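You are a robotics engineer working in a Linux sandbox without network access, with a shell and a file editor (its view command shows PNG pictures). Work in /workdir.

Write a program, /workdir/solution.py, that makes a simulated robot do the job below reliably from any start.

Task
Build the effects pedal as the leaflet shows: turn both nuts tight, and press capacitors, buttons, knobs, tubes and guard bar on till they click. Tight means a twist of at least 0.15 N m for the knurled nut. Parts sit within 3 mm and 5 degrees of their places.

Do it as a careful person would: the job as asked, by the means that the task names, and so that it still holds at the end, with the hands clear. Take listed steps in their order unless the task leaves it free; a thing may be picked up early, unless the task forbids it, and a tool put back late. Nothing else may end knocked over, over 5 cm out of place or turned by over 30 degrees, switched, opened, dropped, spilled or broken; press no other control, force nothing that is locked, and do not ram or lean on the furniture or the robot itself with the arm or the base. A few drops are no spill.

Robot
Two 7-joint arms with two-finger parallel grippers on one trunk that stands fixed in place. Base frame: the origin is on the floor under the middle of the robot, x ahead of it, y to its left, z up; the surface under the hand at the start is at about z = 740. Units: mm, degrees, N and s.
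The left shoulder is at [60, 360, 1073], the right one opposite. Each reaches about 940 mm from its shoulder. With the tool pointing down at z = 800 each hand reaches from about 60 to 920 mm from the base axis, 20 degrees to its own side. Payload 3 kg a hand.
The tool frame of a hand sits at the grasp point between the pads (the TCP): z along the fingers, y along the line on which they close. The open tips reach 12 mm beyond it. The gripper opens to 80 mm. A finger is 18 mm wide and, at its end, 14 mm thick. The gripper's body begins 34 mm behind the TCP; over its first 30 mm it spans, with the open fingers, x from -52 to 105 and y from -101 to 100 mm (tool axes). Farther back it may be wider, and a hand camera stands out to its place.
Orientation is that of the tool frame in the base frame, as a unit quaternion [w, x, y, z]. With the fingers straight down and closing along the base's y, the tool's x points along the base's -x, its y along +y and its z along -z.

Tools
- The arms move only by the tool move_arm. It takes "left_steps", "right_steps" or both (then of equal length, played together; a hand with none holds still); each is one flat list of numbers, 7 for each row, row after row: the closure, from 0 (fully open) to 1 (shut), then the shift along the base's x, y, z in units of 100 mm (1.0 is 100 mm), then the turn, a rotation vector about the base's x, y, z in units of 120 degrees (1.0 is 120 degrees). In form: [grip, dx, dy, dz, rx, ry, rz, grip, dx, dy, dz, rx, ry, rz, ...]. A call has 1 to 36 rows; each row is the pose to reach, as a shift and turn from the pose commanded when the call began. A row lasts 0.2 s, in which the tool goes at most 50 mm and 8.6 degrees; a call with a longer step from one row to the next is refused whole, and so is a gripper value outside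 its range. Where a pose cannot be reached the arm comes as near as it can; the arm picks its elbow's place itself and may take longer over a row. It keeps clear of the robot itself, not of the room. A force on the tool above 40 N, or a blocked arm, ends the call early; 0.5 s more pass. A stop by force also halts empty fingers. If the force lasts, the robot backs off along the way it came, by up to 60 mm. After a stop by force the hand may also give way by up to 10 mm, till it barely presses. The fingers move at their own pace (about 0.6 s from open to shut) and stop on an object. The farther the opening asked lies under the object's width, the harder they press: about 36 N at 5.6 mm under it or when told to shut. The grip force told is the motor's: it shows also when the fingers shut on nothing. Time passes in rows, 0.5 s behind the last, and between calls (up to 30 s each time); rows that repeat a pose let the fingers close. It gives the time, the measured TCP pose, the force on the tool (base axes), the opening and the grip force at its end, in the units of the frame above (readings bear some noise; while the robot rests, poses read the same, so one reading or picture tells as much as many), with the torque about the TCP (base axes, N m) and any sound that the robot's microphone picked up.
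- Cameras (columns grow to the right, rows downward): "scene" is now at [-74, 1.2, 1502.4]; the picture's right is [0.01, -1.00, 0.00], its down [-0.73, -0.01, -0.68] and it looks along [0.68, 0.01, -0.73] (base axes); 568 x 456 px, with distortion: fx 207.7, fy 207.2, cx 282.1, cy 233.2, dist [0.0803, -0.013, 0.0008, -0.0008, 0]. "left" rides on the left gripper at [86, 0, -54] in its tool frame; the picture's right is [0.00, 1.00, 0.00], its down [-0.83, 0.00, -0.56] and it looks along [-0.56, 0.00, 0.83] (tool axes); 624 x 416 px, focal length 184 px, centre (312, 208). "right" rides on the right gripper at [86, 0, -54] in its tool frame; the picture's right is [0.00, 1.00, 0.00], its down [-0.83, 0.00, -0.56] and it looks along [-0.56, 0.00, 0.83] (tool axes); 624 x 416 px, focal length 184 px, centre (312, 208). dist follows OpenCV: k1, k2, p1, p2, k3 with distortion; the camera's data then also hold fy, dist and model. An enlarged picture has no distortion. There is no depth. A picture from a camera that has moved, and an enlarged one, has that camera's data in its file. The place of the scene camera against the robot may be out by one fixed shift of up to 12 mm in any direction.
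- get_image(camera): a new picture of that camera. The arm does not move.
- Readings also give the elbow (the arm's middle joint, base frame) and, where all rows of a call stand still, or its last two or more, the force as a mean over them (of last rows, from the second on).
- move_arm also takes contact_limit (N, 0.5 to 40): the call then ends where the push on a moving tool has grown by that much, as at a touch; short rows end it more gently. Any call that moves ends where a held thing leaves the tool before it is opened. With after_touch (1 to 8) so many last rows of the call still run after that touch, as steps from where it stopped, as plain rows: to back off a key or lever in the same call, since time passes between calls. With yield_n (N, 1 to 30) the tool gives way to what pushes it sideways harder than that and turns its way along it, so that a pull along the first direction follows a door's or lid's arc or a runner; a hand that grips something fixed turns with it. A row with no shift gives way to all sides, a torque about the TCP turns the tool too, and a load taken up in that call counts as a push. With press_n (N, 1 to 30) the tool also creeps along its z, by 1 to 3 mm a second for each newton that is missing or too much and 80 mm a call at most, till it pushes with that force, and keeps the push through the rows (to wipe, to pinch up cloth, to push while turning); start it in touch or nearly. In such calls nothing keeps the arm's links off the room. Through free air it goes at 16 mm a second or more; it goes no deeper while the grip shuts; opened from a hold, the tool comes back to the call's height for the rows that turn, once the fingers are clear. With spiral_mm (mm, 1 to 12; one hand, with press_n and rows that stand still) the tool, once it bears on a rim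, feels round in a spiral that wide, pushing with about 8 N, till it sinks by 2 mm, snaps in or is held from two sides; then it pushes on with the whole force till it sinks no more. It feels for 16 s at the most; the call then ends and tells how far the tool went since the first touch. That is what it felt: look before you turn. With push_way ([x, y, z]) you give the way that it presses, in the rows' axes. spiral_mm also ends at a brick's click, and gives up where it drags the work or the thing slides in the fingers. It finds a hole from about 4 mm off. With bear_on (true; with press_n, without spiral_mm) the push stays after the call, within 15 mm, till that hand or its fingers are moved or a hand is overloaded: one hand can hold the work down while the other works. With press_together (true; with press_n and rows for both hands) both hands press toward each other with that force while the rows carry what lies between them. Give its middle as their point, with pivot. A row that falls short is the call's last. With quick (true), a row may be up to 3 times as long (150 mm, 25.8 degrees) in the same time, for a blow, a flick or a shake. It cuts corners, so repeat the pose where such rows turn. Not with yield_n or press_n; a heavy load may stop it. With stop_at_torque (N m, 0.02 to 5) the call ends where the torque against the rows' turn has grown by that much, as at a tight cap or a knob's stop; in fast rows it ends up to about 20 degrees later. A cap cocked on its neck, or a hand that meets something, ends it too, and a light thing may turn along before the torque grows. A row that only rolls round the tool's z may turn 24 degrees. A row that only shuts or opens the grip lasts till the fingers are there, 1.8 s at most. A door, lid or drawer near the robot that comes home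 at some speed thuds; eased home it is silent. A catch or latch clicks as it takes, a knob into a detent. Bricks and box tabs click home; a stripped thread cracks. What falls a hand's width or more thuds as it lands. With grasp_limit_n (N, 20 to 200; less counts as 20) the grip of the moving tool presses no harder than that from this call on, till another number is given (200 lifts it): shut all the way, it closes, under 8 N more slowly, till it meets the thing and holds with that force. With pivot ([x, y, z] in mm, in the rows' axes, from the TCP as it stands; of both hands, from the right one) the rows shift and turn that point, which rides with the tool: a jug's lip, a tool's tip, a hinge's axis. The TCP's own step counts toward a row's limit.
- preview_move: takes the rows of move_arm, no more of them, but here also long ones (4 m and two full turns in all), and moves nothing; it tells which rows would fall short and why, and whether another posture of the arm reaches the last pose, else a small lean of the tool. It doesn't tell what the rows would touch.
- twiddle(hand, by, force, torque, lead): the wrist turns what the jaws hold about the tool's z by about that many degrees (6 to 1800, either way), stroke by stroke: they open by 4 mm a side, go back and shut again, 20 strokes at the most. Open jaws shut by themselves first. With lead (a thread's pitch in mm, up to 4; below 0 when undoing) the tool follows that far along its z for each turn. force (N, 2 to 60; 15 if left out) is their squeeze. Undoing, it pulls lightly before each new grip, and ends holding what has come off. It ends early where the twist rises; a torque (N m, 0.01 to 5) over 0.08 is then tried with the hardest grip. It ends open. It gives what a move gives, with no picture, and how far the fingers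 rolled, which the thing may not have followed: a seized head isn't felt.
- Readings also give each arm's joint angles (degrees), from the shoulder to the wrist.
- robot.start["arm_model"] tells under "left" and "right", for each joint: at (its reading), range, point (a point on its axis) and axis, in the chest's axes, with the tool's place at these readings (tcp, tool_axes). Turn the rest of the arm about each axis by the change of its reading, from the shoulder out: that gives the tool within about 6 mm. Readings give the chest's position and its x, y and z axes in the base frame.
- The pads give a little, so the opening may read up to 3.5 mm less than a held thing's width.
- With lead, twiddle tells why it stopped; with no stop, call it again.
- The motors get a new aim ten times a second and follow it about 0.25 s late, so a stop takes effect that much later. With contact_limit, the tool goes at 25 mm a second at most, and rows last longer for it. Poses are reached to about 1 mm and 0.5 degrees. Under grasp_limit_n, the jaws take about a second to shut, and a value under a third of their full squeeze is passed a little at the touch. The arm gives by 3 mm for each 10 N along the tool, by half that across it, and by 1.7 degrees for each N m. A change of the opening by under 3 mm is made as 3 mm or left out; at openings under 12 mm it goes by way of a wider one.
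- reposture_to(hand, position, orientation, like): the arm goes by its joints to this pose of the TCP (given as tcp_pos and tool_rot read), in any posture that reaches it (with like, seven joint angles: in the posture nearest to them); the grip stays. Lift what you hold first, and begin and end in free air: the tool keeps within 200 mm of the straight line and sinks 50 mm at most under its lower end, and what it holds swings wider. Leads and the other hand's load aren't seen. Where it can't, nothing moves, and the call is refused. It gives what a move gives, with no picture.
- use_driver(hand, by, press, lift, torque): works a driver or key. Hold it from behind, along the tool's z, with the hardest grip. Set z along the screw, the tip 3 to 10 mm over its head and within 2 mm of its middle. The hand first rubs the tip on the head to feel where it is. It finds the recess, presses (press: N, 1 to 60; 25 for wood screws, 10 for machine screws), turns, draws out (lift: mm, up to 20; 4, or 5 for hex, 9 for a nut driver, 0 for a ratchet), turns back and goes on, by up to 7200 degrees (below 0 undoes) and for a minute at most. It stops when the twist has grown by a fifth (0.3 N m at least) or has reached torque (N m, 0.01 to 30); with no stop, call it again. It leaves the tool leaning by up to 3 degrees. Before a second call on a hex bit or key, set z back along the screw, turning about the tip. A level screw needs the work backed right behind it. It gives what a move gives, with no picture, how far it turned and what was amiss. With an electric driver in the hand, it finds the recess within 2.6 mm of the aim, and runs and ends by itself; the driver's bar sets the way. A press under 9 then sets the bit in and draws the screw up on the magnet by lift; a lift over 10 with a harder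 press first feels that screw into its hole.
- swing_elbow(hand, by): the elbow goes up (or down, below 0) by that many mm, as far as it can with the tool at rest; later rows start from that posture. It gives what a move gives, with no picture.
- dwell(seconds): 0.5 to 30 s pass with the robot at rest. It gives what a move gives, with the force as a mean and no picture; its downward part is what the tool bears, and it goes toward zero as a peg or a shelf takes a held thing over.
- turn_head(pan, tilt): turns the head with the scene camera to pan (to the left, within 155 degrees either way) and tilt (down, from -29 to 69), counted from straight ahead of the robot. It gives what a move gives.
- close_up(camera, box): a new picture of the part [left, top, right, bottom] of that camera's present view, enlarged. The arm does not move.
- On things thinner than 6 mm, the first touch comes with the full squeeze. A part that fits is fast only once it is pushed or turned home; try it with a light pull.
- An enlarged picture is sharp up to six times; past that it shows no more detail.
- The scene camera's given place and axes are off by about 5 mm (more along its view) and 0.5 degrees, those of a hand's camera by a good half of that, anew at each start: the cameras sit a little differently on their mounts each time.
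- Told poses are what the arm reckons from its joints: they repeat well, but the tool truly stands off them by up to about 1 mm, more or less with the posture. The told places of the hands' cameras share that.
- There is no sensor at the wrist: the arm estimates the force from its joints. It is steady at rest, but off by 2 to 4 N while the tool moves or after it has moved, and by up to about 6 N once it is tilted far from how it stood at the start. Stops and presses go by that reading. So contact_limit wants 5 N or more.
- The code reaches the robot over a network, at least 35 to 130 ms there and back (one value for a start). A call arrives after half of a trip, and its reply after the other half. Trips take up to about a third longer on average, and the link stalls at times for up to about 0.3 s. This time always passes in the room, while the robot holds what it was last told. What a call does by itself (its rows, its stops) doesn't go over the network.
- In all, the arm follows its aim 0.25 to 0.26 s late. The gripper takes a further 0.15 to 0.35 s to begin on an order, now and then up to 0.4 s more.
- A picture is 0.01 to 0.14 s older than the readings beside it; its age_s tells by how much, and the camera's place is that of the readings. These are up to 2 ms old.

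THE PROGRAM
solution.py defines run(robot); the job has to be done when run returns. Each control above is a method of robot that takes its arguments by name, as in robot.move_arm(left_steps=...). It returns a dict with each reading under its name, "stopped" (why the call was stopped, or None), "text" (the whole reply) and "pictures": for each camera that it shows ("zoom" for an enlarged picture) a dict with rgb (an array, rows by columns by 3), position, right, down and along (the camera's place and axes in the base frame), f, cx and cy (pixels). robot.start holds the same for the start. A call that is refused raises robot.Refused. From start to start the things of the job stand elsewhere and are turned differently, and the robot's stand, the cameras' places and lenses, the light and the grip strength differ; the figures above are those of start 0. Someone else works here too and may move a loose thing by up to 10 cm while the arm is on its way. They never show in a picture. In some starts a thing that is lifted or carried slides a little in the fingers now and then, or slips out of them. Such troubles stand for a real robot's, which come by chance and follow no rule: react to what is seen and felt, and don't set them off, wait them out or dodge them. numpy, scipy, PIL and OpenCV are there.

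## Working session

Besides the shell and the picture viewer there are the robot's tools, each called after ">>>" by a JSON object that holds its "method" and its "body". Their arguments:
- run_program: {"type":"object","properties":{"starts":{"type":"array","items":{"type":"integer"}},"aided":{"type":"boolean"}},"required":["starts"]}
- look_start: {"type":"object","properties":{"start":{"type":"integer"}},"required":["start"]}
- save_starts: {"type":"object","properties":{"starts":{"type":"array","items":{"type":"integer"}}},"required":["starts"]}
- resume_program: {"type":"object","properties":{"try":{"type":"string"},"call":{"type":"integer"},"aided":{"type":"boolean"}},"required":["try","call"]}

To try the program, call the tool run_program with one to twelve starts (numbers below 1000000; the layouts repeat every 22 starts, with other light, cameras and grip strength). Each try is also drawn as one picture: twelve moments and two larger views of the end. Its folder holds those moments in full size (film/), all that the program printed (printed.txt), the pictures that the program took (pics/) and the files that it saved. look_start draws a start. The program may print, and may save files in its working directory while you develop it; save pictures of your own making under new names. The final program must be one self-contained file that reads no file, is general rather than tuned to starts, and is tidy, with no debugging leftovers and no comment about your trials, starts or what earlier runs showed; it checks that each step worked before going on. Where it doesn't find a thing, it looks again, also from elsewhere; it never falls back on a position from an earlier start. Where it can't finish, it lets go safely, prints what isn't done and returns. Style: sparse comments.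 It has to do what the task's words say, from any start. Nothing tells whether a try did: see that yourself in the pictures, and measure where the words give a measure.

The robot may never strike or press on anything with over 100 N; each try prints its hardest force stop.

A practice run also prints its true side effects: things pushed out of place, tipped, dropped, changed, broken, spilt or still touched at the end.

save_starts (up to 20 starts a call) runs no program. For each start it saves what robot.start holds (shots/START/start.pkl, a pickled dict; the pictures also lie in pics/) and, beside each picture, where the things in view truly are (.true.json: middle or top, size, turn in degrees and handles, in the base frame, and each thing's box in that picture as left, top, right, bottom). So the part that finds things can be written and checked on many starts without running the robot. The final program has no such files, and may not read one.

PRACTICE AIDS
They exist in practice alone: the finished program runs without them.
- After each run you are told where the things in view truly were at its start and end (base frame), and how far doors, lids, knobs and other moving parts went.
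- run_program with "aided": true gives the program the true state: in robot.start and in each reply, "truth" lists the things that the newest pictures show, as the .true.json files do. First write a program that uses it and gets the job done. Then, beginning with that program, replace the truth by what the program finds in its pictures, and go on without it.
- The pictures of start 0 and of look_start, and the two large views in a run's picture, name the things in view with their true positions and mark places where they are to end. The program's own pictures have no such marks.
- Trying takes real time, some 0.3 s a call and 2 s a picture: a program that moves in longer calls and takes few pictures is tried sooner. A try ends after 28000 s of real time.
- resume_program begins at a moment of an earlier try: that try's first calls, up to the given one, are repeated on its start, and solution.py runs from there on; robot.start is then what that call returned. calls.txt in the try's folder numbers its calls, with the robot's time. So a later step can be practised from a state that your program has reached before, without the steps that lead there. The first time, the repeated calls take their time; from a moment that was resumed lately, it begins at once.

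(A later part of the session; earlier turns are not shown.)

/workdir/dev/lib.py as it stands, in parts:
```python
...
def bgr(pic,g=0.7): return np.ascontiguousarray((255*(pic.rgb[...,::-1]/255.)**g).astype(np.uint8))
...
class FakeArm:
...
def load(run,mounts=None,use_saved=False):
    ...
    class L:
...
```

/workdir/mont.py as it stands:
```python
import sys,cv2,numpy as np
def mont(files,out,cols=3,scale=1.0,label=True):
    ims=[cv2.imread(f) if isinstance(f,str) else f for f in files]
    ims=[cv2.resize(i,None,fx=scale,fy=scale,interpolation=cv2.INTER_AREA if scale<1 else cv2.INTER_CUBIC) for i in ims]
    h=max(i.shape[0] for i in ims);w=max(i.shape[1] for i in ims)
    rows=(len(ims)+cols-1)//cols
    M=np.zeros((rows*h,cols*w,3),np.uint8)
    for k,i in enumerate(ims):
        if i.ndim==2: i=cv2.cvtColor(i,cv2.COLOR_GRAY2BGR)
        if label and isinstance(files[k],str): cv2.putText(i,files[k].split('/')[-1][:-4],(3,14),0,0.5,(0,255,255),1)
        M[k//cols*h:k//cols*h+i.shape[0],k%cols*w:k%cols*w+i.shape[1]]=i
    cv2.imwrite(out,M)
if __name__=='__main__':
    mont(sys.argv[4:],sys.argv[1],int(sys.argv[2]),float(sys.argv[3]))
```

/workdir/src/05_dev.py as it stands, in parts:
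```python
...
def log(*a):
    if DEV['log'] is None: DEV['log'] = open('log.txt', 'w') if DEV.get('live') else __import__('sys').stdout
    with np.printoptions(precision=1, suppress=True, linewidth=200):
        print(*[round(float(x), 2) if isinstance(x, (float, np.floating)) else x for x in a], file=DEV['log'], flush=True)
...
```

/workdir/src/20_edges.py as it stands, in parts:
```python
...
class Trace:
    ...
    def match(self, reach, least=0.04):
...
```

>>> {"method": "run_program", "body": {"starts": [1,5,14]}}

```text
start 1: the program ran to its end; ended at 748 s after 301 calls; force stops 0; side effects: fuzz knob0 is still touched; picture: runs/008_start1/film.png
truly, at the start (base frame, mm): circuit board middle [500.0, 285.0, 778.0], turned -90.0 degrees; transformer middle [507.0, 155.0, 761.0], turned 94.0 degrees; pedal cover middle [632.0, 333.0, 772.0], turned -7.0 degrees; blue capacitor middle [417.0, -181.0, 756.0], turned 68.0 degrees; blue capacitor middle [441.0, 296.0, 756.0], turned 77.0 degrees; knurled nut middle [477.0, -161.0, 754.0], turned 165.0 degrees; knurled nut middle [484.0, -70.0, 754.0], turned -158.0 degrees; foot button middle [398.0, -57.0, 751.0], turned -92.0 degrees; foot button middle [717.0, -59.0, 756.0], turned -133.0 degrees; cream knob middle [707.0, 85.0, 757.0], turned 130.0 degrees; yellow knob middle [627.0, -204.0, 757.0], turned -153.0 degrees; teal knob middle [627.0, -62.0, 757.0], turned -177.0 degrees; amplifier tube middle [511.0, 81.0, 759.0], turned -154.0 degrees; amplifier tube middle [741.0, -114.0, 759.0], turned 153.0 degrees; guard bar middle [690.0, -190.0, 783.0], turned -90.0 degrees; pedal base middle [605.0, 40.0, 783.0], turned -90.0 degrees
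truly, at the end (base frame, mm): circuit board middle [629.0, 38.0, 787.0], turned -91.0 degrees; transformer middle [570.0, 39.0, 772.0], turned -91.0 degrees; pedal cover middle [603.0, 38.0, 778.0], turned -91.0 degrees; blue capacitor middle [644.0, 91.0, 779.0], turned 66.0 degrees; knurled nut middle [566.0, -13.0, 802.0], turned -126.0 degrees; knurled nut middle [568.0, 91.0, 802.0], turned -46.0 degrees; foot button middle [398.0, -57.0, 751.0], turned -92.0 degrees; foot button middle [717.0, -59.0, 756.0], turned -133.0 degrees; cream knob middle [628.0, 85.0, 856.0], turned -148.0 degrees; yellow knob middle [627.0, -204.0, 757.0], turned -153.0 degrees; teal knob middle [627.0, -62.0, 757.0], turned -177.0 degrees; amplifier tube middle [511.0, 81.0, 759.0], turned -154.0 degrees; amplifier tube middle [741.0, -114.0, 759.0], turned 153.0 degrees; guard bar middle [690.0, -190.0, 783.0], turned -90.0 degrees; pedal base middle [603.0, 39.0, 783.0], turned -91.0 degrees; pedal kit board middle [585.0, 40.0, 749.0], turned -90.0 degrees
Not done: the left arm did not get to its place

start 5: the program ran to its end; ended at 279 s after 176 calls; force stops 0; side effects: fuzz cover is still touched; picture: runs/008_start5/film.png
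truly, at the start (base frame, mm): circuit board middle [600.0, 235.0, 778.0], turned -90.0 degrees; transformer middle [767.0, -130.0, 761.0], turned -2.0 degrees; pedal cover middle [740.0, 235.0, 772.0], turned -90.0 degrees; blue capacitor middle [550.0, 26.0, 756.0], turned -59.0 degrees; blue capacitor middle [579.0, 135.0, 756.0], turned -45.0 degrees; knurled nut middle [686.0, 123.0, 754.0], turned -165.0 degrees; knurled nut middle [592.0, -75.0, 754.0], turned -61.0 degrees; foot button middle [835.0, -65.0, 756.0], turned -71.0 degrees; foot button middle [525.0, -80.0, 756.0], turned -178.0 degrees; cream knob middle [625.0, -202.0, 757.0], turned 141.0 degrees; yellow knob middle [755.0, -262.0, 757.0], turned -70.0 degrees; teal knob middle [816.0, 52.0, 757.0], turned -85.0 degrees; amplifier tube middle [581.0, -121.0, 759.0], turned -93.0 degrees; amplifier tube middle [683.0, -174.0, 759.0], turned -43.0 degrees; guard bar middle [790.0, -240.0, 783.0], turned -90.0 degrees; pedal base middle [705.0, -10.0, 783.0], turned -90.0 degrees
truly, at the end (base frame, mm): circuit board middle [733.0, -11.0, 787.0], turned -90.0 degrees; transformer middle [672.0, -9.0, 772.0], turned -90.0 degrees; pedal cover middle [706.0, -11.0, 855.0], turned -90.0 degrees; blue capacitor middle [747.0, 42.0, 779.0], turned -131.0 degrees; blue capacitor middle [747.0, -64.0, 779.0], turned 108.0 degrees; knurled nut middle [686.0, 123.0, 754.0], turned -165.0 degrees; knurled nut middle [592.0, -75.0, 754.0], turned -61.0 degrees; foot button middle [835.0, -65.0, 756.0], turned -71.0 degrees; foot button middle [525.0, -80.0, 756.0], turned -178.0 degrees; cream knob middle [625.0, -202.0, 757.0], turned 141.0 degrees; yellow knob middle [755.0, -262.0, 757.0],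 turned -70.0 degrees; teal knob middle [816.0, 52.0, 757.0], turned -85.0 degrees; amplifier tube middle [582.0, -121.0, 759.0], turned -93.0 degrees; amplifier tube middle [683.0, -174.0, 759.0], turned -43.0 degrees; guard bar middle [790.0, -240.0, 783.0], turned -90.0 degrees; pedal base middle [706.0, -10.0, 783.0], turned -90.0 degrees
Not done: the pedal is not where it was

start 14: the program ran to its end; ended at 467 s after 268 calls; force stops 0; side effects: fuzz cover is still touched; picture: runs/008_start14/film.png
truly, at the start (base frame, mm): circuit board middle [500.0, 235.0, 778.0], turned -90.0 degrees; transformer middle [426.0, 60.0, 761.0], turned 135.0 degrees; pedal cover middle [640.0, 235.0, 772.0], turned -90.0 degrees; blue capacitor middle [557.0, 128.0, 756.0], turned 40.0 degrees; blue capacitor middle [639.0, -190.0, 756.0], turned 91.0 degrees; knurled nut middle [457.0, 120.0, 754.0], turned -40.0 degrees; knurled nut middle [704.0, -94.0, 754.0], turned 100.0 degrees; foot button middle [428.0, -43.0, 756.0], turned 3.0 degrees; foot button middle [703.0, -8.0, 756.0], turned -161.0 degrees; cream knob middle [731.0, -226.0, 757.0], turned 178.0 degrees; yellow knob middle [416.0, -233.0, 757.0], turned -129.0 degrees; teal knob middle [732.0, 129.0, 757.0], turned -60.0 degrees; amplifier tube middle [591.0, -241.0, 759.0], turned 3.0 degrees; amplifier tube middle [498.0, -247.0, 759.0], turned 88.0 degrees; guard bar middle [690.0, -240.0, 783.0], turned -90.0 degrees; pedal base middle [605.0, -10.0, 783.0], turned -90.0 degrees
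truly, at the end (base frame, mm): circuit board middle [631.0, -8.0, 787.0], turned -89.0 degrees; transformer middle [572.0, -9.0, 772.0], turned -89.0 degrees; pedal cover middle [608.0, -8.0, 855.0], turned -90.0 degrees; blue capacitor middle [644.0, 46.0, 779.0], turned 27.0 degrees; blue capacitor middle [639.0, -190.0, 756.0], turned 91.0 degrees; knurled nut middle [457.0, 120.0, 754.0], turned -40.0 degrees; knurled nut middle [704.0, -94.0, 754.0], turned 100.0 degrees; foot button middle [428.0, -43.0, 756.0], turned 3.0 degrees; foot button middle [703.0, -8.0, 756.0], turned -161.0 degrees; cream knob middle [731.0, -226.0, 757.0], turned 178.0 degrees; yellow knob middle [416.0, -233.0, 757.0], turned -129.0 degrees; teal knob middle [732.0, 129.0, 757.0], turned -60.0 degrees; amplifier tube middle [591.0, -241.0, 759.0], turned 3.0 degrees; amplifier tube middle [498.0, -247.0, 759.0], turned 88.0 degrees; guard bar middle [690.0, -240.0, 783.0], turned -90.0 degrees; pedal base middle [605.0, -9.0, 783.0], turned -89.0 degrees
Not done: the pedal is not where it was
```

```bash
cd /workdir; cat > lg.py <<'E'
import sys,re
f=f'/workdir/runs/{sys.argv[1]}/log.txt'
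mode=sys.argv[2] if len(sys.argv)>2 else 'top'
lo,hi=(int(sys.argv[3]),int(sys.argv[4])) if len(sys.argv)>4 else (0,99999)
n=0
for l in open(f):
    l=re.sub(r'\s+',' ',l.strip()).replace('[ ','[').replace(' ]',']').replace('. ',' ').replace('.]',']').replace(', ',',').replace('np.float64','').replace('array','')
    m=re.match(r'\.(\d+) ',l)
    if m:
        n=int(m[1])
        if mode=='top':
            t=re.sub(r'^.*? j \[[^\]]*\]\s*(\{.*?\})?','',l).strip()
            if t and lo<=n<=hi: print(f' .{n}',t[:200])
            continue
        if mode=='quiet': continue
    if lo<=n<=hi: print(l[:330])
E
python lg.py 008_start1 top | cut -c1-260
```

```text
find [(0.91,([608.,34.,750])),(0.15,([564.,151.,749])),(0.11,([657.,121.,749])),(0.09,([686.,-265.,749])),(0.93,([603.,41.,748])),(0.3,([751.,451.,749])),(0.2,([515.,130.,749])),(0.1,([655.,166.,749]))]
pads left 0.99 [-0.3 -1.5 5.4 -0.2 -0 0.1]
level left 0.9 [604.7 40.2 749.3] [0.2 0.1 0]
pads right 1.0 [-1.7 0.9 0.8 -0.2 -0 0.1]
level right 0.92 [605 40.4 749.1] [0.1 -0.1 0]
stock stand 0.87 [690 -189 749] guard 1.00 [690 -189 752] circu 0.82 [500 285 758] trans 0.91 [507 155 761] cover 0.96 [632 333 750] tube 1.05 [511 80 760] tube 1.02 [740 -115 759] butto 1.00 [717 -60 756] capac 0.99 [417 -181 756] capac 0.98 [441 296 756] but
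see circuit board [16] 0.84 [499.9 284.8 759.1] [-0.3 -0.6 1.5 -0.7 0.9 -0] tilt 0.1
marks 1
PLAN circuit board [499.9 284.8 759.1] ('left',(0.9),80)
see circuit board [17] 0.68 [499.5 285.2 758.9] [-0.4 0.4 -0.3 0.1 0.4 -0] tilt 0.42
pick circuit board left short 0.61 [-0.2 -0 -0.6 0.1 -0.2 -0.4]
load 18 [0.83,0.83,0.83] 0.9 [-0.3 0.3 0 0 -0 -0.1]
pedal 19 0.96 0.9 [-0.1 -0.1 0.1 0 -0.1 -0.1]
 .48 stopped in row 5 (left hand): the force on the tool changed by as much as was asked; the commanded pose now lies on the row's line,as far along as the tool got
lower circuit board above seat 1.37 [-0.5 0.2 -1.4 0.1 0.2 0.1]
check 21 circuit board 0.79 0.97 [0.2 -0.7 1.4 -0 0.5 -0.2]
see transformer [22] 0.9 [507.1 154.8 761] [0.2 -0.4 -0.1 -0.5 -0.6 0.2] tilt 0.17
marks 1
PLAN transformer [507.1 154.8 761] ('left',(3.3),40)
see transformer [23] 0.66 [507.2 154.6 761.1] [0.1 -0.2 0.1 0 -0.1 0] tilt 0.18
pick transformer left short -0.42 [-0.2 -0.1 0.4 0.3 -0 -0.2]
load 24 [0.9,0.92,0.9] 0.75 [0.3 -0.4 -0.6 0.1 0.1 0]
pedal 25 0.68 0.48 [0.7 -1 1.8 -0 0.1 -0.1]
 .74 stopped in row 3 (left hand): the force on the tool changed by as much as was asked; the commanded pose now lies on the row's line,as far along as the tool got
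lower transformer above seat 3.45 [-0.2 -0.4 -3.4 0 0.1 -0.1]
check 27 transformer 0.8 0.82 [-0.1 -0.3 -2.3 -0.8 0 -0]
see capacitor [28] 0.92 [417.4 -180.1 756] [0.8 0.6 -0.1 -0.1 -0.4 1.8] tilt 89.78
marks -1.0
PLAN capacitor [417.4 -180.1 756] ('right',(0.8),24)
see capacitor [29] 0.96 [417.1 -180.8 756.2] [-0.3 -0.8 0.2 0.1 0.4 -0.3] tilt 89.38
pick capacitor right short 0.28 [0.4 0.3 -0.2 0.2 -0.4 -0.4]
load 30 [0.81,0.76,0.79] 0.45 [-0.5 1 -0.9 -0 0.7 -0.5]
handover 31 0.98 0.69 [1.1 0.2 -0.9 -0.1 0.1 -0.1]
load 33 [0.7,0.58,0.41] 0.48 [0 0.3 -0.4 0 0.8 -0]
pedal 34 0.79 0.31 [-0.1 0.4 -0.1 -0.2 0.2 0.3]
 .116 stopped in row 3 (left hand): the force on the tool changed by as much as was asked; the commanded pose now lies on the row's line,as far along as the tool got
lower capacitor above seat 4.62 [-0.2 0.6 -4.6 -0.2 0 0.2]
 .118 the left tool went since the first touch: [-3.1,2.3,-1.1] heard: snap stopped in row 3 (left hand): it sank and bears again,or is held from two sides; the commanded pose is now the measured one
pressed capacitor above seat [-2.6 1.4 -0.1]
check 36 capacitor 0.98 0.6 [-2 0.5 -0.9 0.3 -1.4 0]
see capacitor [37] 0.94 [442.1 294.9 756.1] [0.6 0.1 0.1 0.4 1.5 -0.5] tilt 89.78
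marks -1.0
PLAN capacitor [442.1 294.9 756.1] ('left',(3.7),24)
see capacitor [38] 0.95 [440.9 295.9 756.2] [-1.2 1.1 0.1 -0 -0.1 0.2] tilt 90.33
pick capacitor left short 0.3 [-0.4 -0.3 -0.3 0.1 -0.1 -0.1]
load 39 [1.0,0.48,1.0] 0.36 [-0.6 0 -1.2 0 -0.7 -0.1]
handover 40 0.98 0.69 [-1.2 0.6 0.1 0.5 0.2 0.2]
load 42 [0.58,0.47,0.54] 0.53 [-0.1 0.7 0.4 -0.6 -1.6 0]
pedal 43 0.78 0.32 [-2.4 2.7 -0.2 0.1 0.3 -0.5]
 .153 stopped in row 4 (right hand): the force on the tool changed by as much as was asked; the commanded pose now lies on the row's line,as far along as the tool got
lower capacitor above seat 4.24 [-0.2 -0.3 -4.2 0.3 0.2 0.2]
 .155 the right tool went since the first touch: [-1.1,-3.0,-1.2] heard: snap stopped in row 3 (right hand): it sank and bears again,or is held from two sides; the commanded pose is now the measured one
pressed capacitor above seat [-0.4 -2.5 -0.3]
check 45 capacitor 0.87 0.6 [-0.2 -2.2 -0.5 1.7 0.1 -0]
see cover [46] 0.84 [632.2 333.1 750.3] [-0.2 0.1 0.6 0.2 0.1 -0.1] tilt 0.09
marks 1
PLAN cover [632.2 333.1 750.3] ('left',(1.1),34)
see cover [47] 0.84 [631.9 333.2 750.1] [-0.3 0.2 -0.2 -0.2 -0.1 -0] tilt 0.16
pick cover left short 0.74 [0.6 0.3 -0.7 -0.1 -0.1 -0.1]
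load 48 [0.91,0.91,0.91] 0.63 [0.2 -0.6 -0.8 -0.1 -0.2 0.1]
pedal 49 0.77 0.35 [0.5 -3.7 0.6 -0.1 -0.2 -0.4]
 .180 stopped in row 15 (left hand): the force on the tool changed by as much as was asked; the commanded pose now lies on the row's line,as far along as the tool got
lower cover above seat 14.11 [-0 0.6 -14.1 -0 -0 -0.1]
check 51 cover 0.8 0.67 [0.1 -0.1 -0.3 -0.1 -0 0.3]
see nut [52] 0.6 [476.4 -159.3 754.2] [-1.3 0.5 -0.1 0.9 1.6 -0] tilt 0.28
marks 1
PLAN nut [476.4 -159.3 754.2] ('right',(1.2),34)
see nut [53] 0.64 [476.5 -159.3 754.2] [0.1 0 -0 1.1 -0.5 -0] tilt 0.98
pick nut right short 0.44 [0.2 -0.2 -0.4 -0 -0.2 -0]
load 54 [0.97,0.94,0.97] 0.73 [-0.6 0.3 -1.3 0.8 1.4 0]
pedal 55 0.66 0.46 [-1.6 0.4 -0.7 -0.2 0.2 0.6]
 .207 stopped in row 7 (right hand): the force on the tool changed by as much as was asked; the commanded pose now lies on the row's line,as far along as the tool got
lower nut above seat 5.56 [0.4 -0.4 -5.6 0.1 0.2 -0.2]
 .209 fingers rolled: 1150.0 strokes: 7
nut above [0.3 -0.9 3.6]
 .210 fingers rolled: 900.0 strokes: 6
nut above [-0.3 -0.3 1.3]
 .211 fingers rolled: 148.0 strokes: 3 stopped: the twist at the wrist rose to the torque asked for
nut above [0.2 -1.5 0.9]
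check 57 nut 0.77 0.63 [0 -0.8 0 -0.5 -0.8 0]
see nut [58] 0.52 [483.2 -68.8 754.3] [-0.9 0.3 0.1 -2.6 1.9 0] tilt 0.62
marks 1
PLAN nut [483.2 -68.8 754.3] ('left',(1.4),34)
see nut [59] 0.63 [484.3 -69.8 754.5] [1.1 -1 0.2 -1.3 0.1 0] tilt 0.75
pick nut left short -0.42 [-0 -0 0.4 -0.2 0 0]
 .228 stopped in row 9 (left hand): the held thing left the tool; the commanded pose is now the measured one
TROUBLE the nut slipped out of the left hand
stock stand 0.84 [690 -189 749] guard 1.00 [690 -189 752] tube 1.04 [740 -114 759] butto 1.00 [717 -60 757] tube 0.94 [512 80 760] yello 0.83 [627 -203 757] butto 0.83 [397 -57 751] teal 0.72 [628 -61 758] nut 0.95 [490 40 754] cream 0.85 [706 85 759]
see nut [68] 0.79 [488.2 41.5 754.3] [-1.6 1.1 0.2 -1.2 -0.3 -0] tilt 0.31
marks 1
PLAN nut [488.2 41.5 754.3] ('left',(1.7),34)
see nut [69] 0.74 [490.7 40.7 754.3] [2.5 -0.8 0 -0.1 0.2 -0] tilt 0.11
pick nut left short 0.69 [-1 0 -0.7 -0 -0.1 0.2]
load 70 [0.95,0.92,0.94] 0.71 [-0.1 0.1 -0.5 0 0.1 0]
pedal 71 0.73 0.52 [0.6 -1.9 0.8 0 -0.3 -0.5]
 .259 stopped in row 7 (left hand): the force on the tool changed by as much as was asked; the commanded pose now lies on the row's line,as far along as the tool got
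lower nut above seat 5.51 [-0.5 0.2 -5.5 -0.1 0.3 -0.3]
 .261 fingers rolled: 1080.0 strokes: 7
nut above [0.6 1.5 2.4]
 .262 fingers rolled: 900.0 strokes: 6
nut above [0.6 1.5 0.6]
 .263 fingers rolled: 149.0 strokes: 3 stopped: the twist at the wrist rose to the torque asked for
nut above [0.4 1.9 0.2]
check 73 nut 0.73 0.68 [1.7 1 0 0.1 0.9 -0]
 .267 left hand out of reach,approached as far as the arm can: row 15 (row 15: joint 1 at its end (1 is at the shoulder); short by 11.0 mm and 7.0 degrees)
 .268 left hand out of reach,approached as far as the arm can: row 1 (row 1: joint 1 at its end (1 is at the shoulder); short by 5.0 mm and 3.0 degrees)
TROUBLE the left arm did not get to its place
 .269 left hand out of reach,approached as far as the arm can: row 2 (row 2: joint 1 at its end (1 is at the shoulder); short by 9.0 mm and 8.0 degrees)
 .270 left hand out of reach,approached as far as the arm can: row 1 (row 1: joint 1 at its end (1 is at the shoulder); short by 3.0 mm and 2.0 degrees)
TROUBLE the left arm did not get to its place
 .271 left hand out of reach,approached as far as the arm can: row 1 (row 1: joint 1 at its end (1 is at the shoulder); short by 9.0 mm and 4.0 degrees)
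 .272 left hand out of reach,approached as far as the arm can: row 1 (row 1: joint 1 at its end (1 is at the shoulder); short by 9.0 mm and 4.0 degrees)
TROUBLE the left arm did not get to its place
 .273 left hand out of reach,approached as far as the arm can: row 1 (row 1: joint 1 at its end (1 is at the shoulder); short by 4.0 mm and 3.0 degrees)
 .274 left hand out of reach,approached as far as the arm can: row 1 (row 1: joint 1 at its end (1 is at the shoulder); short by 4.0 mm and 3.0 degrees)
TROUBLE the left arm did not get to its place
 .275 left hand out of reach,approached as far as the arm can: row 3 (row 3: joint 1 at its end (1 is at the shoulder); short by 6.0 mm and 9.0 degrees)
 .276 left hand out of reach,approached as far as the arm can: row 2 (row 2: joint 1 at its end (1 is at the shoulder); short by 9.0 mm and 8.0 degrees)
TROUBLE the left arm did not get to its place
 .277 left hand out of reach,approached as far as the arm can: row 2 (row 2: joint 1 at its end (1 is at the shoulder); short by 6.0 mm and 3.0 degrees)
 .278 left hand out of reach,approached as far as the arm can: row 1 (row 1: joint 1 at its end (1 is at the shoulder); short by 7.0 mm and 3.0 degrees)
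TROUBLE the left arm did not get to its place
 .279 left hand out of reach,approached as far as the arm can: row 2 (row 2: joint 1 at its end (1 is at the shoulder); short by 9.0 mm and 9.0 degrees)
 .280 left hand out of reach,approached as far as the arm can: row 1 (row 1: joint 1 at its end (1 is at the shoulder); short by 3.0 mm and 3.0 degrees)
TROUBLE the left arm did not get to its place
 .281 left hand out of reach,approached as far as the arm can: row 2 (row 2: joint 1 at its end (1 is at the shoulder); short by 7.0 mm and 9.0 degrees)
 .282 left hand out of reach,approached as far as the arm can: row 2 (row 2: joint 1 at its end (1 is at the shoulder); short by 7.0 mm and 8.0 degrees)
TROUBLE the left arm did not get to its place
 .283 left hand out of reach,approached as far as the arm can: row 1 (row 1: joint 1 at its end (1 is at the shoulder); short by 25.0 mm and 3.0 degrees)
 .284 left hand out of reach,approached as far as the arm can: row 1 (row 1: joint 1 at its end (1 is at the shoulder); short by 8.0 mm and 1.0 degrees)
TROUBLE the left arm did not get to its place
 .285 left hand out of reach,approached as far as the arm can: row 2 (row 2: joint 1 at its end (1 is at the shoulder); short by 7.0 mm and 8.0 degrees)
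 .286 left hand out of reach,approached as far as the arm can: row 2 (row 2: joint 1 at its end (1 is at the shoulder); short by 7.0 mm and 8.0 degrees)
TROUBLE the left arm did not get to its place
see cream knob [74] 0.93 [706.7 85.4 758] [0.4 0.8 -0.6 37.4 79.1 -0.1] tilt 0.18
marks 1.0
PLAN cream knob [706.7 85.4 758] ('left',(0.6),29.0)
see cream knob [75] 0.79 [707.4 85.2 758.1] [0.7 -0.1 0.1 0.3 -0.4 -0] tilt 0.34
pick cream knob left short -0.16 [-0.1 -0.4 0.2 -0.3 -0.2 0.1]
 .300 left hand out of reach,approached as far as the arm can: row 15 (row 15: joint 1,7 at its end (1 is at the shoulder); short by 9.0 mm and 9.0 degrees)
 .301 left hand out of reach,approached as far as the arm can: row 2 (row 2: joint 1,7 at its end (1 is at the shoulder); short by 9.0 mm and 9.0 degrees)
TROUBLE the left arm did not get to its place
```

```bash
cd /workdir; python - <<'E'
import re
last={}
for l in open('runs/008_start1/log.txt'):
    m=re.match(r'\s*\.(\d+) (\w+) (\w) (\[.*?\]) F.* j (\[.*?\])',l)
    if m and int(m[1])<270:
        j=eval(m[5]); h=m[3]
        if h not in last or max(abs(a-b) for a,b in zip(j,last[h]))>42: print(m[1],h,m[4].replace(' ',''),j); last[h]=j
E
python - <<'E'
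import pickle,numpy as np
d=pickle.load(open('/workdir/shots/1/start.pkl','rb'))
for k,v in d['arm_model']['left'].items(): print(k,np.round(v,3).tolist())
print(d['arm_model']['right']['range'],d['arm_model']['right']['point'])
E
```

```text
1 l [479.8,199.4,1079.3] [10, -17, 10, 136, 3, 61, 18]
2 r [479.9,-200.5,1079.2] [14, -17, 5, 136, 1, 61, 19]
6 l [633.0,41.3,893.9] [17, 31, 12, 102, -9, 47, 34]
9 l [400.0,449.9,1049.5] [-7, -34, -7, 154, -4, 59, -11]
10 r [633.2,41.0,895.0] [27, 38, 8, 90, -6, 52, 39]
13 r [399.3,-450.2,1048.6] [0, -35, -14, 154, -9, 59, -7]
30 l [513.9,284.7,821.3] [18, 14, -8, 144, 6, 21, 4]
40 l [645.3,40.3,831.3] [32, 38, -3, 99, 3, 41, 26]
53 l [504.6,158.0,834.6] [18, 15, 5, 139, -3, 25, -33]
65 l [564.3,51.0,869.0] [42, 24, -11, 118, 7, 38, 98]
79 l [399.6,449.7,1049.1] [28, -44, -40, 153, -29, 66, 10]
80 r [397.0,-180.5,796.5] [21, 11, 5, 158, -6, 10, 33]
82 r [404.1,-188.1,802.9] [-23, 17, 48, 162, 23, -3, 19]
92 r [475.5,-21.0,888.3] [-43, 50, 67, 143, -26, 2, -54]
94 l [474.8,59.0,958.7] [117, -48, -95, 147, -18, 13, -58]
107 r [400.0,-449.9,1049.2] [-143, 49, 132, 152, -36, 70, 15]
108 l [646.0,-14.8,832.4] [163, -74, -108, 86, -72, 72, 4]
122 l [426.4,307.3,796.3] [94, -63, -104, 152, -89, 59, 22]
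124 l [451.8,292.7,804.8] [98, -65, -103, 148, -88, 62, -129]
132 l [475.0,20.4,888.3] [125, -82, -105, 135, -82, 29, -18]
134 r [474.9,-57.3,959.9] [-62, 55, 83, 144, -40, 18, -42]
146 l [399.5,450.2,1049.7] [50, -63, -55, 150, -48, 81, 26]
147 r [645.3,92.7,831.9] [12, 58, 36, 74, -36, 58, -5]
159 r [400.2,-450.2,1049.3] [-38, -36, 22, 154, 15, 61, -27]
160 l [597.6,364.9,905.2] [104, -55, -98, 124, -63, 65, 0]
162 l [637.7,372.8,839.3] [112, -66, -105, 115, -74, 66, -56]
172 l [643.3,42.2,899.9] [152, -72, -99, 94, -72, 79, -116]
185 l [434.1,391.7,1022.7] [63, -59, -61, 149, -51, 76, 11]
187 r [478.1,-155.7,816.6] [-13, 20, 34, 142, -29, 23, -32]
199 r [566.7,-12.6,869.3] [-9, 38, 47, 111, -37, 47, -90]
209 r [567.2,-13.3,816.5] [57, 36, -24, 110, 24, 40, 118]
211 r [567.1,-13.9,813.8] [38, 33, -4, 111, 7, 36, 42]
215 r [485.6,-64.8,817.1] [22, 22, 10, 133, -9, 25, -38]
217 r [399.6,-449.9,1049.2] [-7, -34, -7, 154, -4, 59, -11]
218 l [483.2,-68.4,806.8] [163, -71, -108, 108, -77, 67, -3]
228 l [540.8,41.3,849.0] [144, -73, -100, 115, -78, 72, -65]
229 l [539.7,210.6,1059.4] [107, -48, -75, 124, -48, 77, 52]
234 l [399.7,449.6,1048.9] [58, -74, -58, 149, -55, 91, 32]
240 r [486.7,43.0,816.2] [14, 33, 28, 117, -27, 35, -78]
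242 r [399.9,-450.9,1049.2] [-26, -34, 10, 154, 6, 59, -20]
243 l [487.8,41.5,806.3] [147, -61, -110, 123, -75, 58, 81]
251 l [567.3,91.1,868.6] [138, -66, -101, 116, -72, 70, -5]
261 l [568.0,90.6,816.1] [141, -70, -106, 115, -77, 67, -185]
263 l [567.8,91.0,813.9] [142, -67, -109, 114, -74, 64, -135]
267 l [677.9,-10.1,850.5] [163, -91, -90, 78, -91, 89, -49]
at [1.08, 3.12, 0.06, 127.04, 0.0, 49.86, 1.13]
range [[-164.0, 164.0], [-99.0, 99.0], [-164.0, 164.0], [6.0, 174.0], [-164.0, 164.0], [-33.0, 179.0], [-209.0, 119.0]]
point [[60.0, 360.0, 0.0], [60.0, 360.0, 0.0], [77.2, 359.7, 315.5], [159.6, 358.0, 311.0], [506.2, 351.2, 126.4], [506.2, 351.2, 126.4], [594.1, 349.4, 19.4]]
axis [[0.0, 0.0, -1.0], [0.019, 1.0, 0.0], [-0.054, 0.001, -0.998], [0.02, 1.0, -0.0], [-0.764, 0.015, 0.645], [0.02, 1.0, -0.0], [0.0, 0.0, 1.0]]Traceback (most recent call last):
  File "<stdin>", line 3, in <module>
    return _wrapfunc(a, 'round', decimals=decimals, out=out)
    return _wrapit(obj, method, *args, **kwds)
    result = getattr(arr, method)(*args, **kwds)
numpy._core._exceptions._UFuncOutputCastingError: Cannot cast ufunc 'multiply' output from dtype('float64') to dtype('bool') with casting rule 'same_kind'
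```

```bash
cd /workdir; cat > dev/show.py <<'E'
from lib import *
run=sys.argv[1]; L=load('/workdir/runs/'+run,use_saved=True); ims=[]
for i in map(int,sys.argv[3:]):
    im=bgr(L[i]); sc=float(sys.argv[2]); im=cv2.resize(im,None,fx=sc,fy=sc,interpolation=cv2.INTER_AREA); cv2.putText(im,str(i),(3,14),0,0.5,(0,255,255),1); ims.append(im)
mont(ims,'/tmp/a.png',min(len(ims),int(1300/624/sc)))
E
python dev/show.py 008_start1 0.66 20 26 31 32 33 34 35 36 49 50 56 57
```

```text
(no output)
```

View /tmp/a.png

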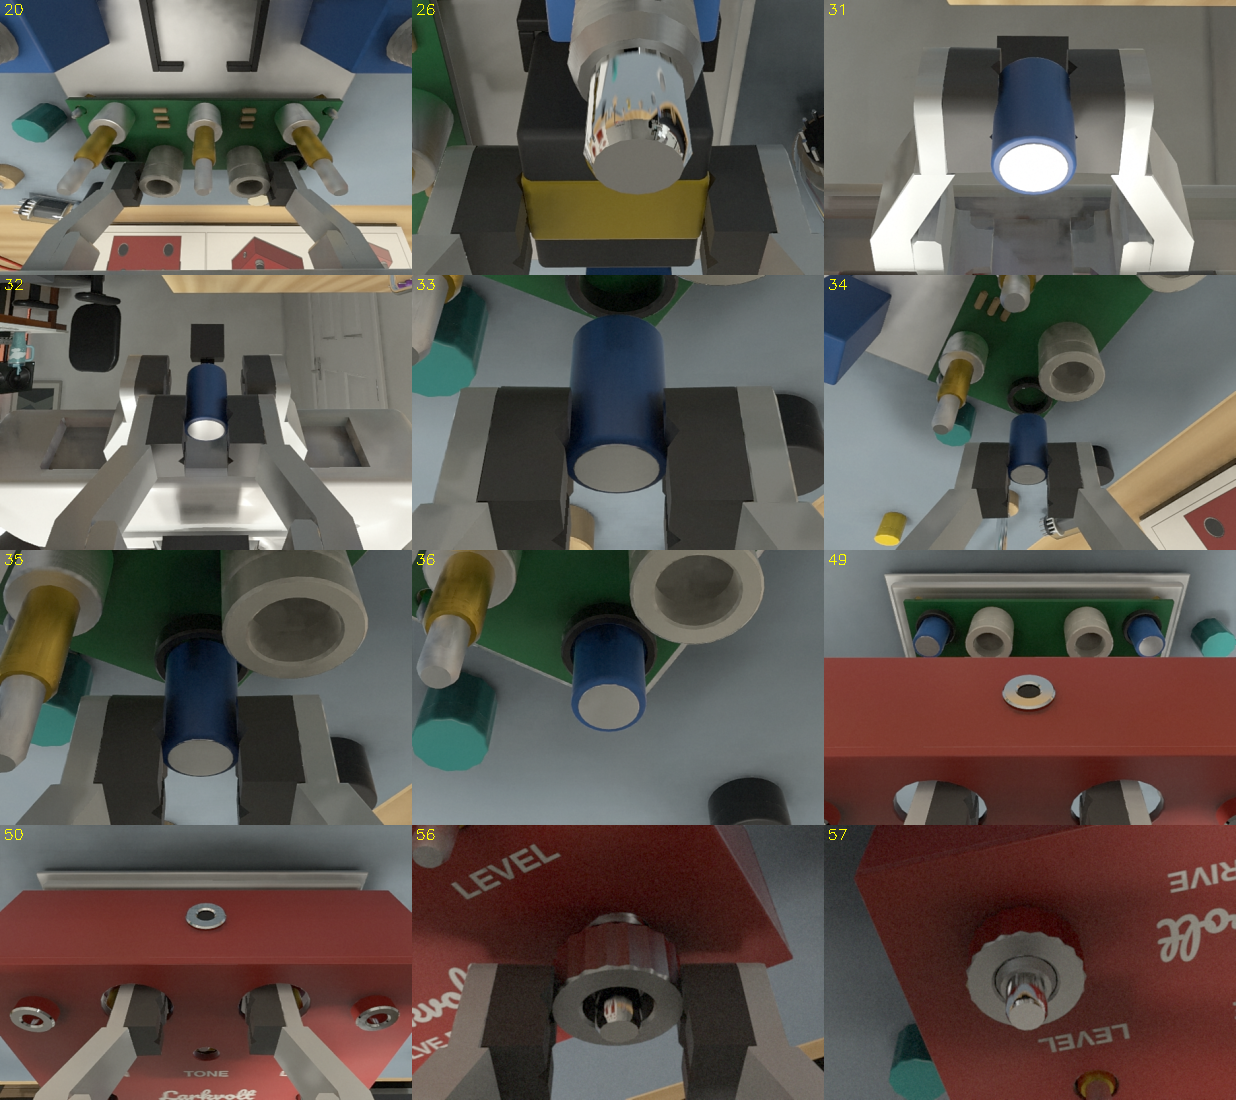

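```bash
cd /workdir; python - <<'E'
import cv2,numpy as np
from mont import mont
ims=[cv2.imread(f'shots/{s}/pics/000_scene.png')[90:330,110:460] for s in range(22)]
ims=[(255*(i/255.)**0.7).astype(np.uint8) for i in ims]
mont(ims,'/tmp/a.png',5,0.8)
E
```

```text
(no output)
```

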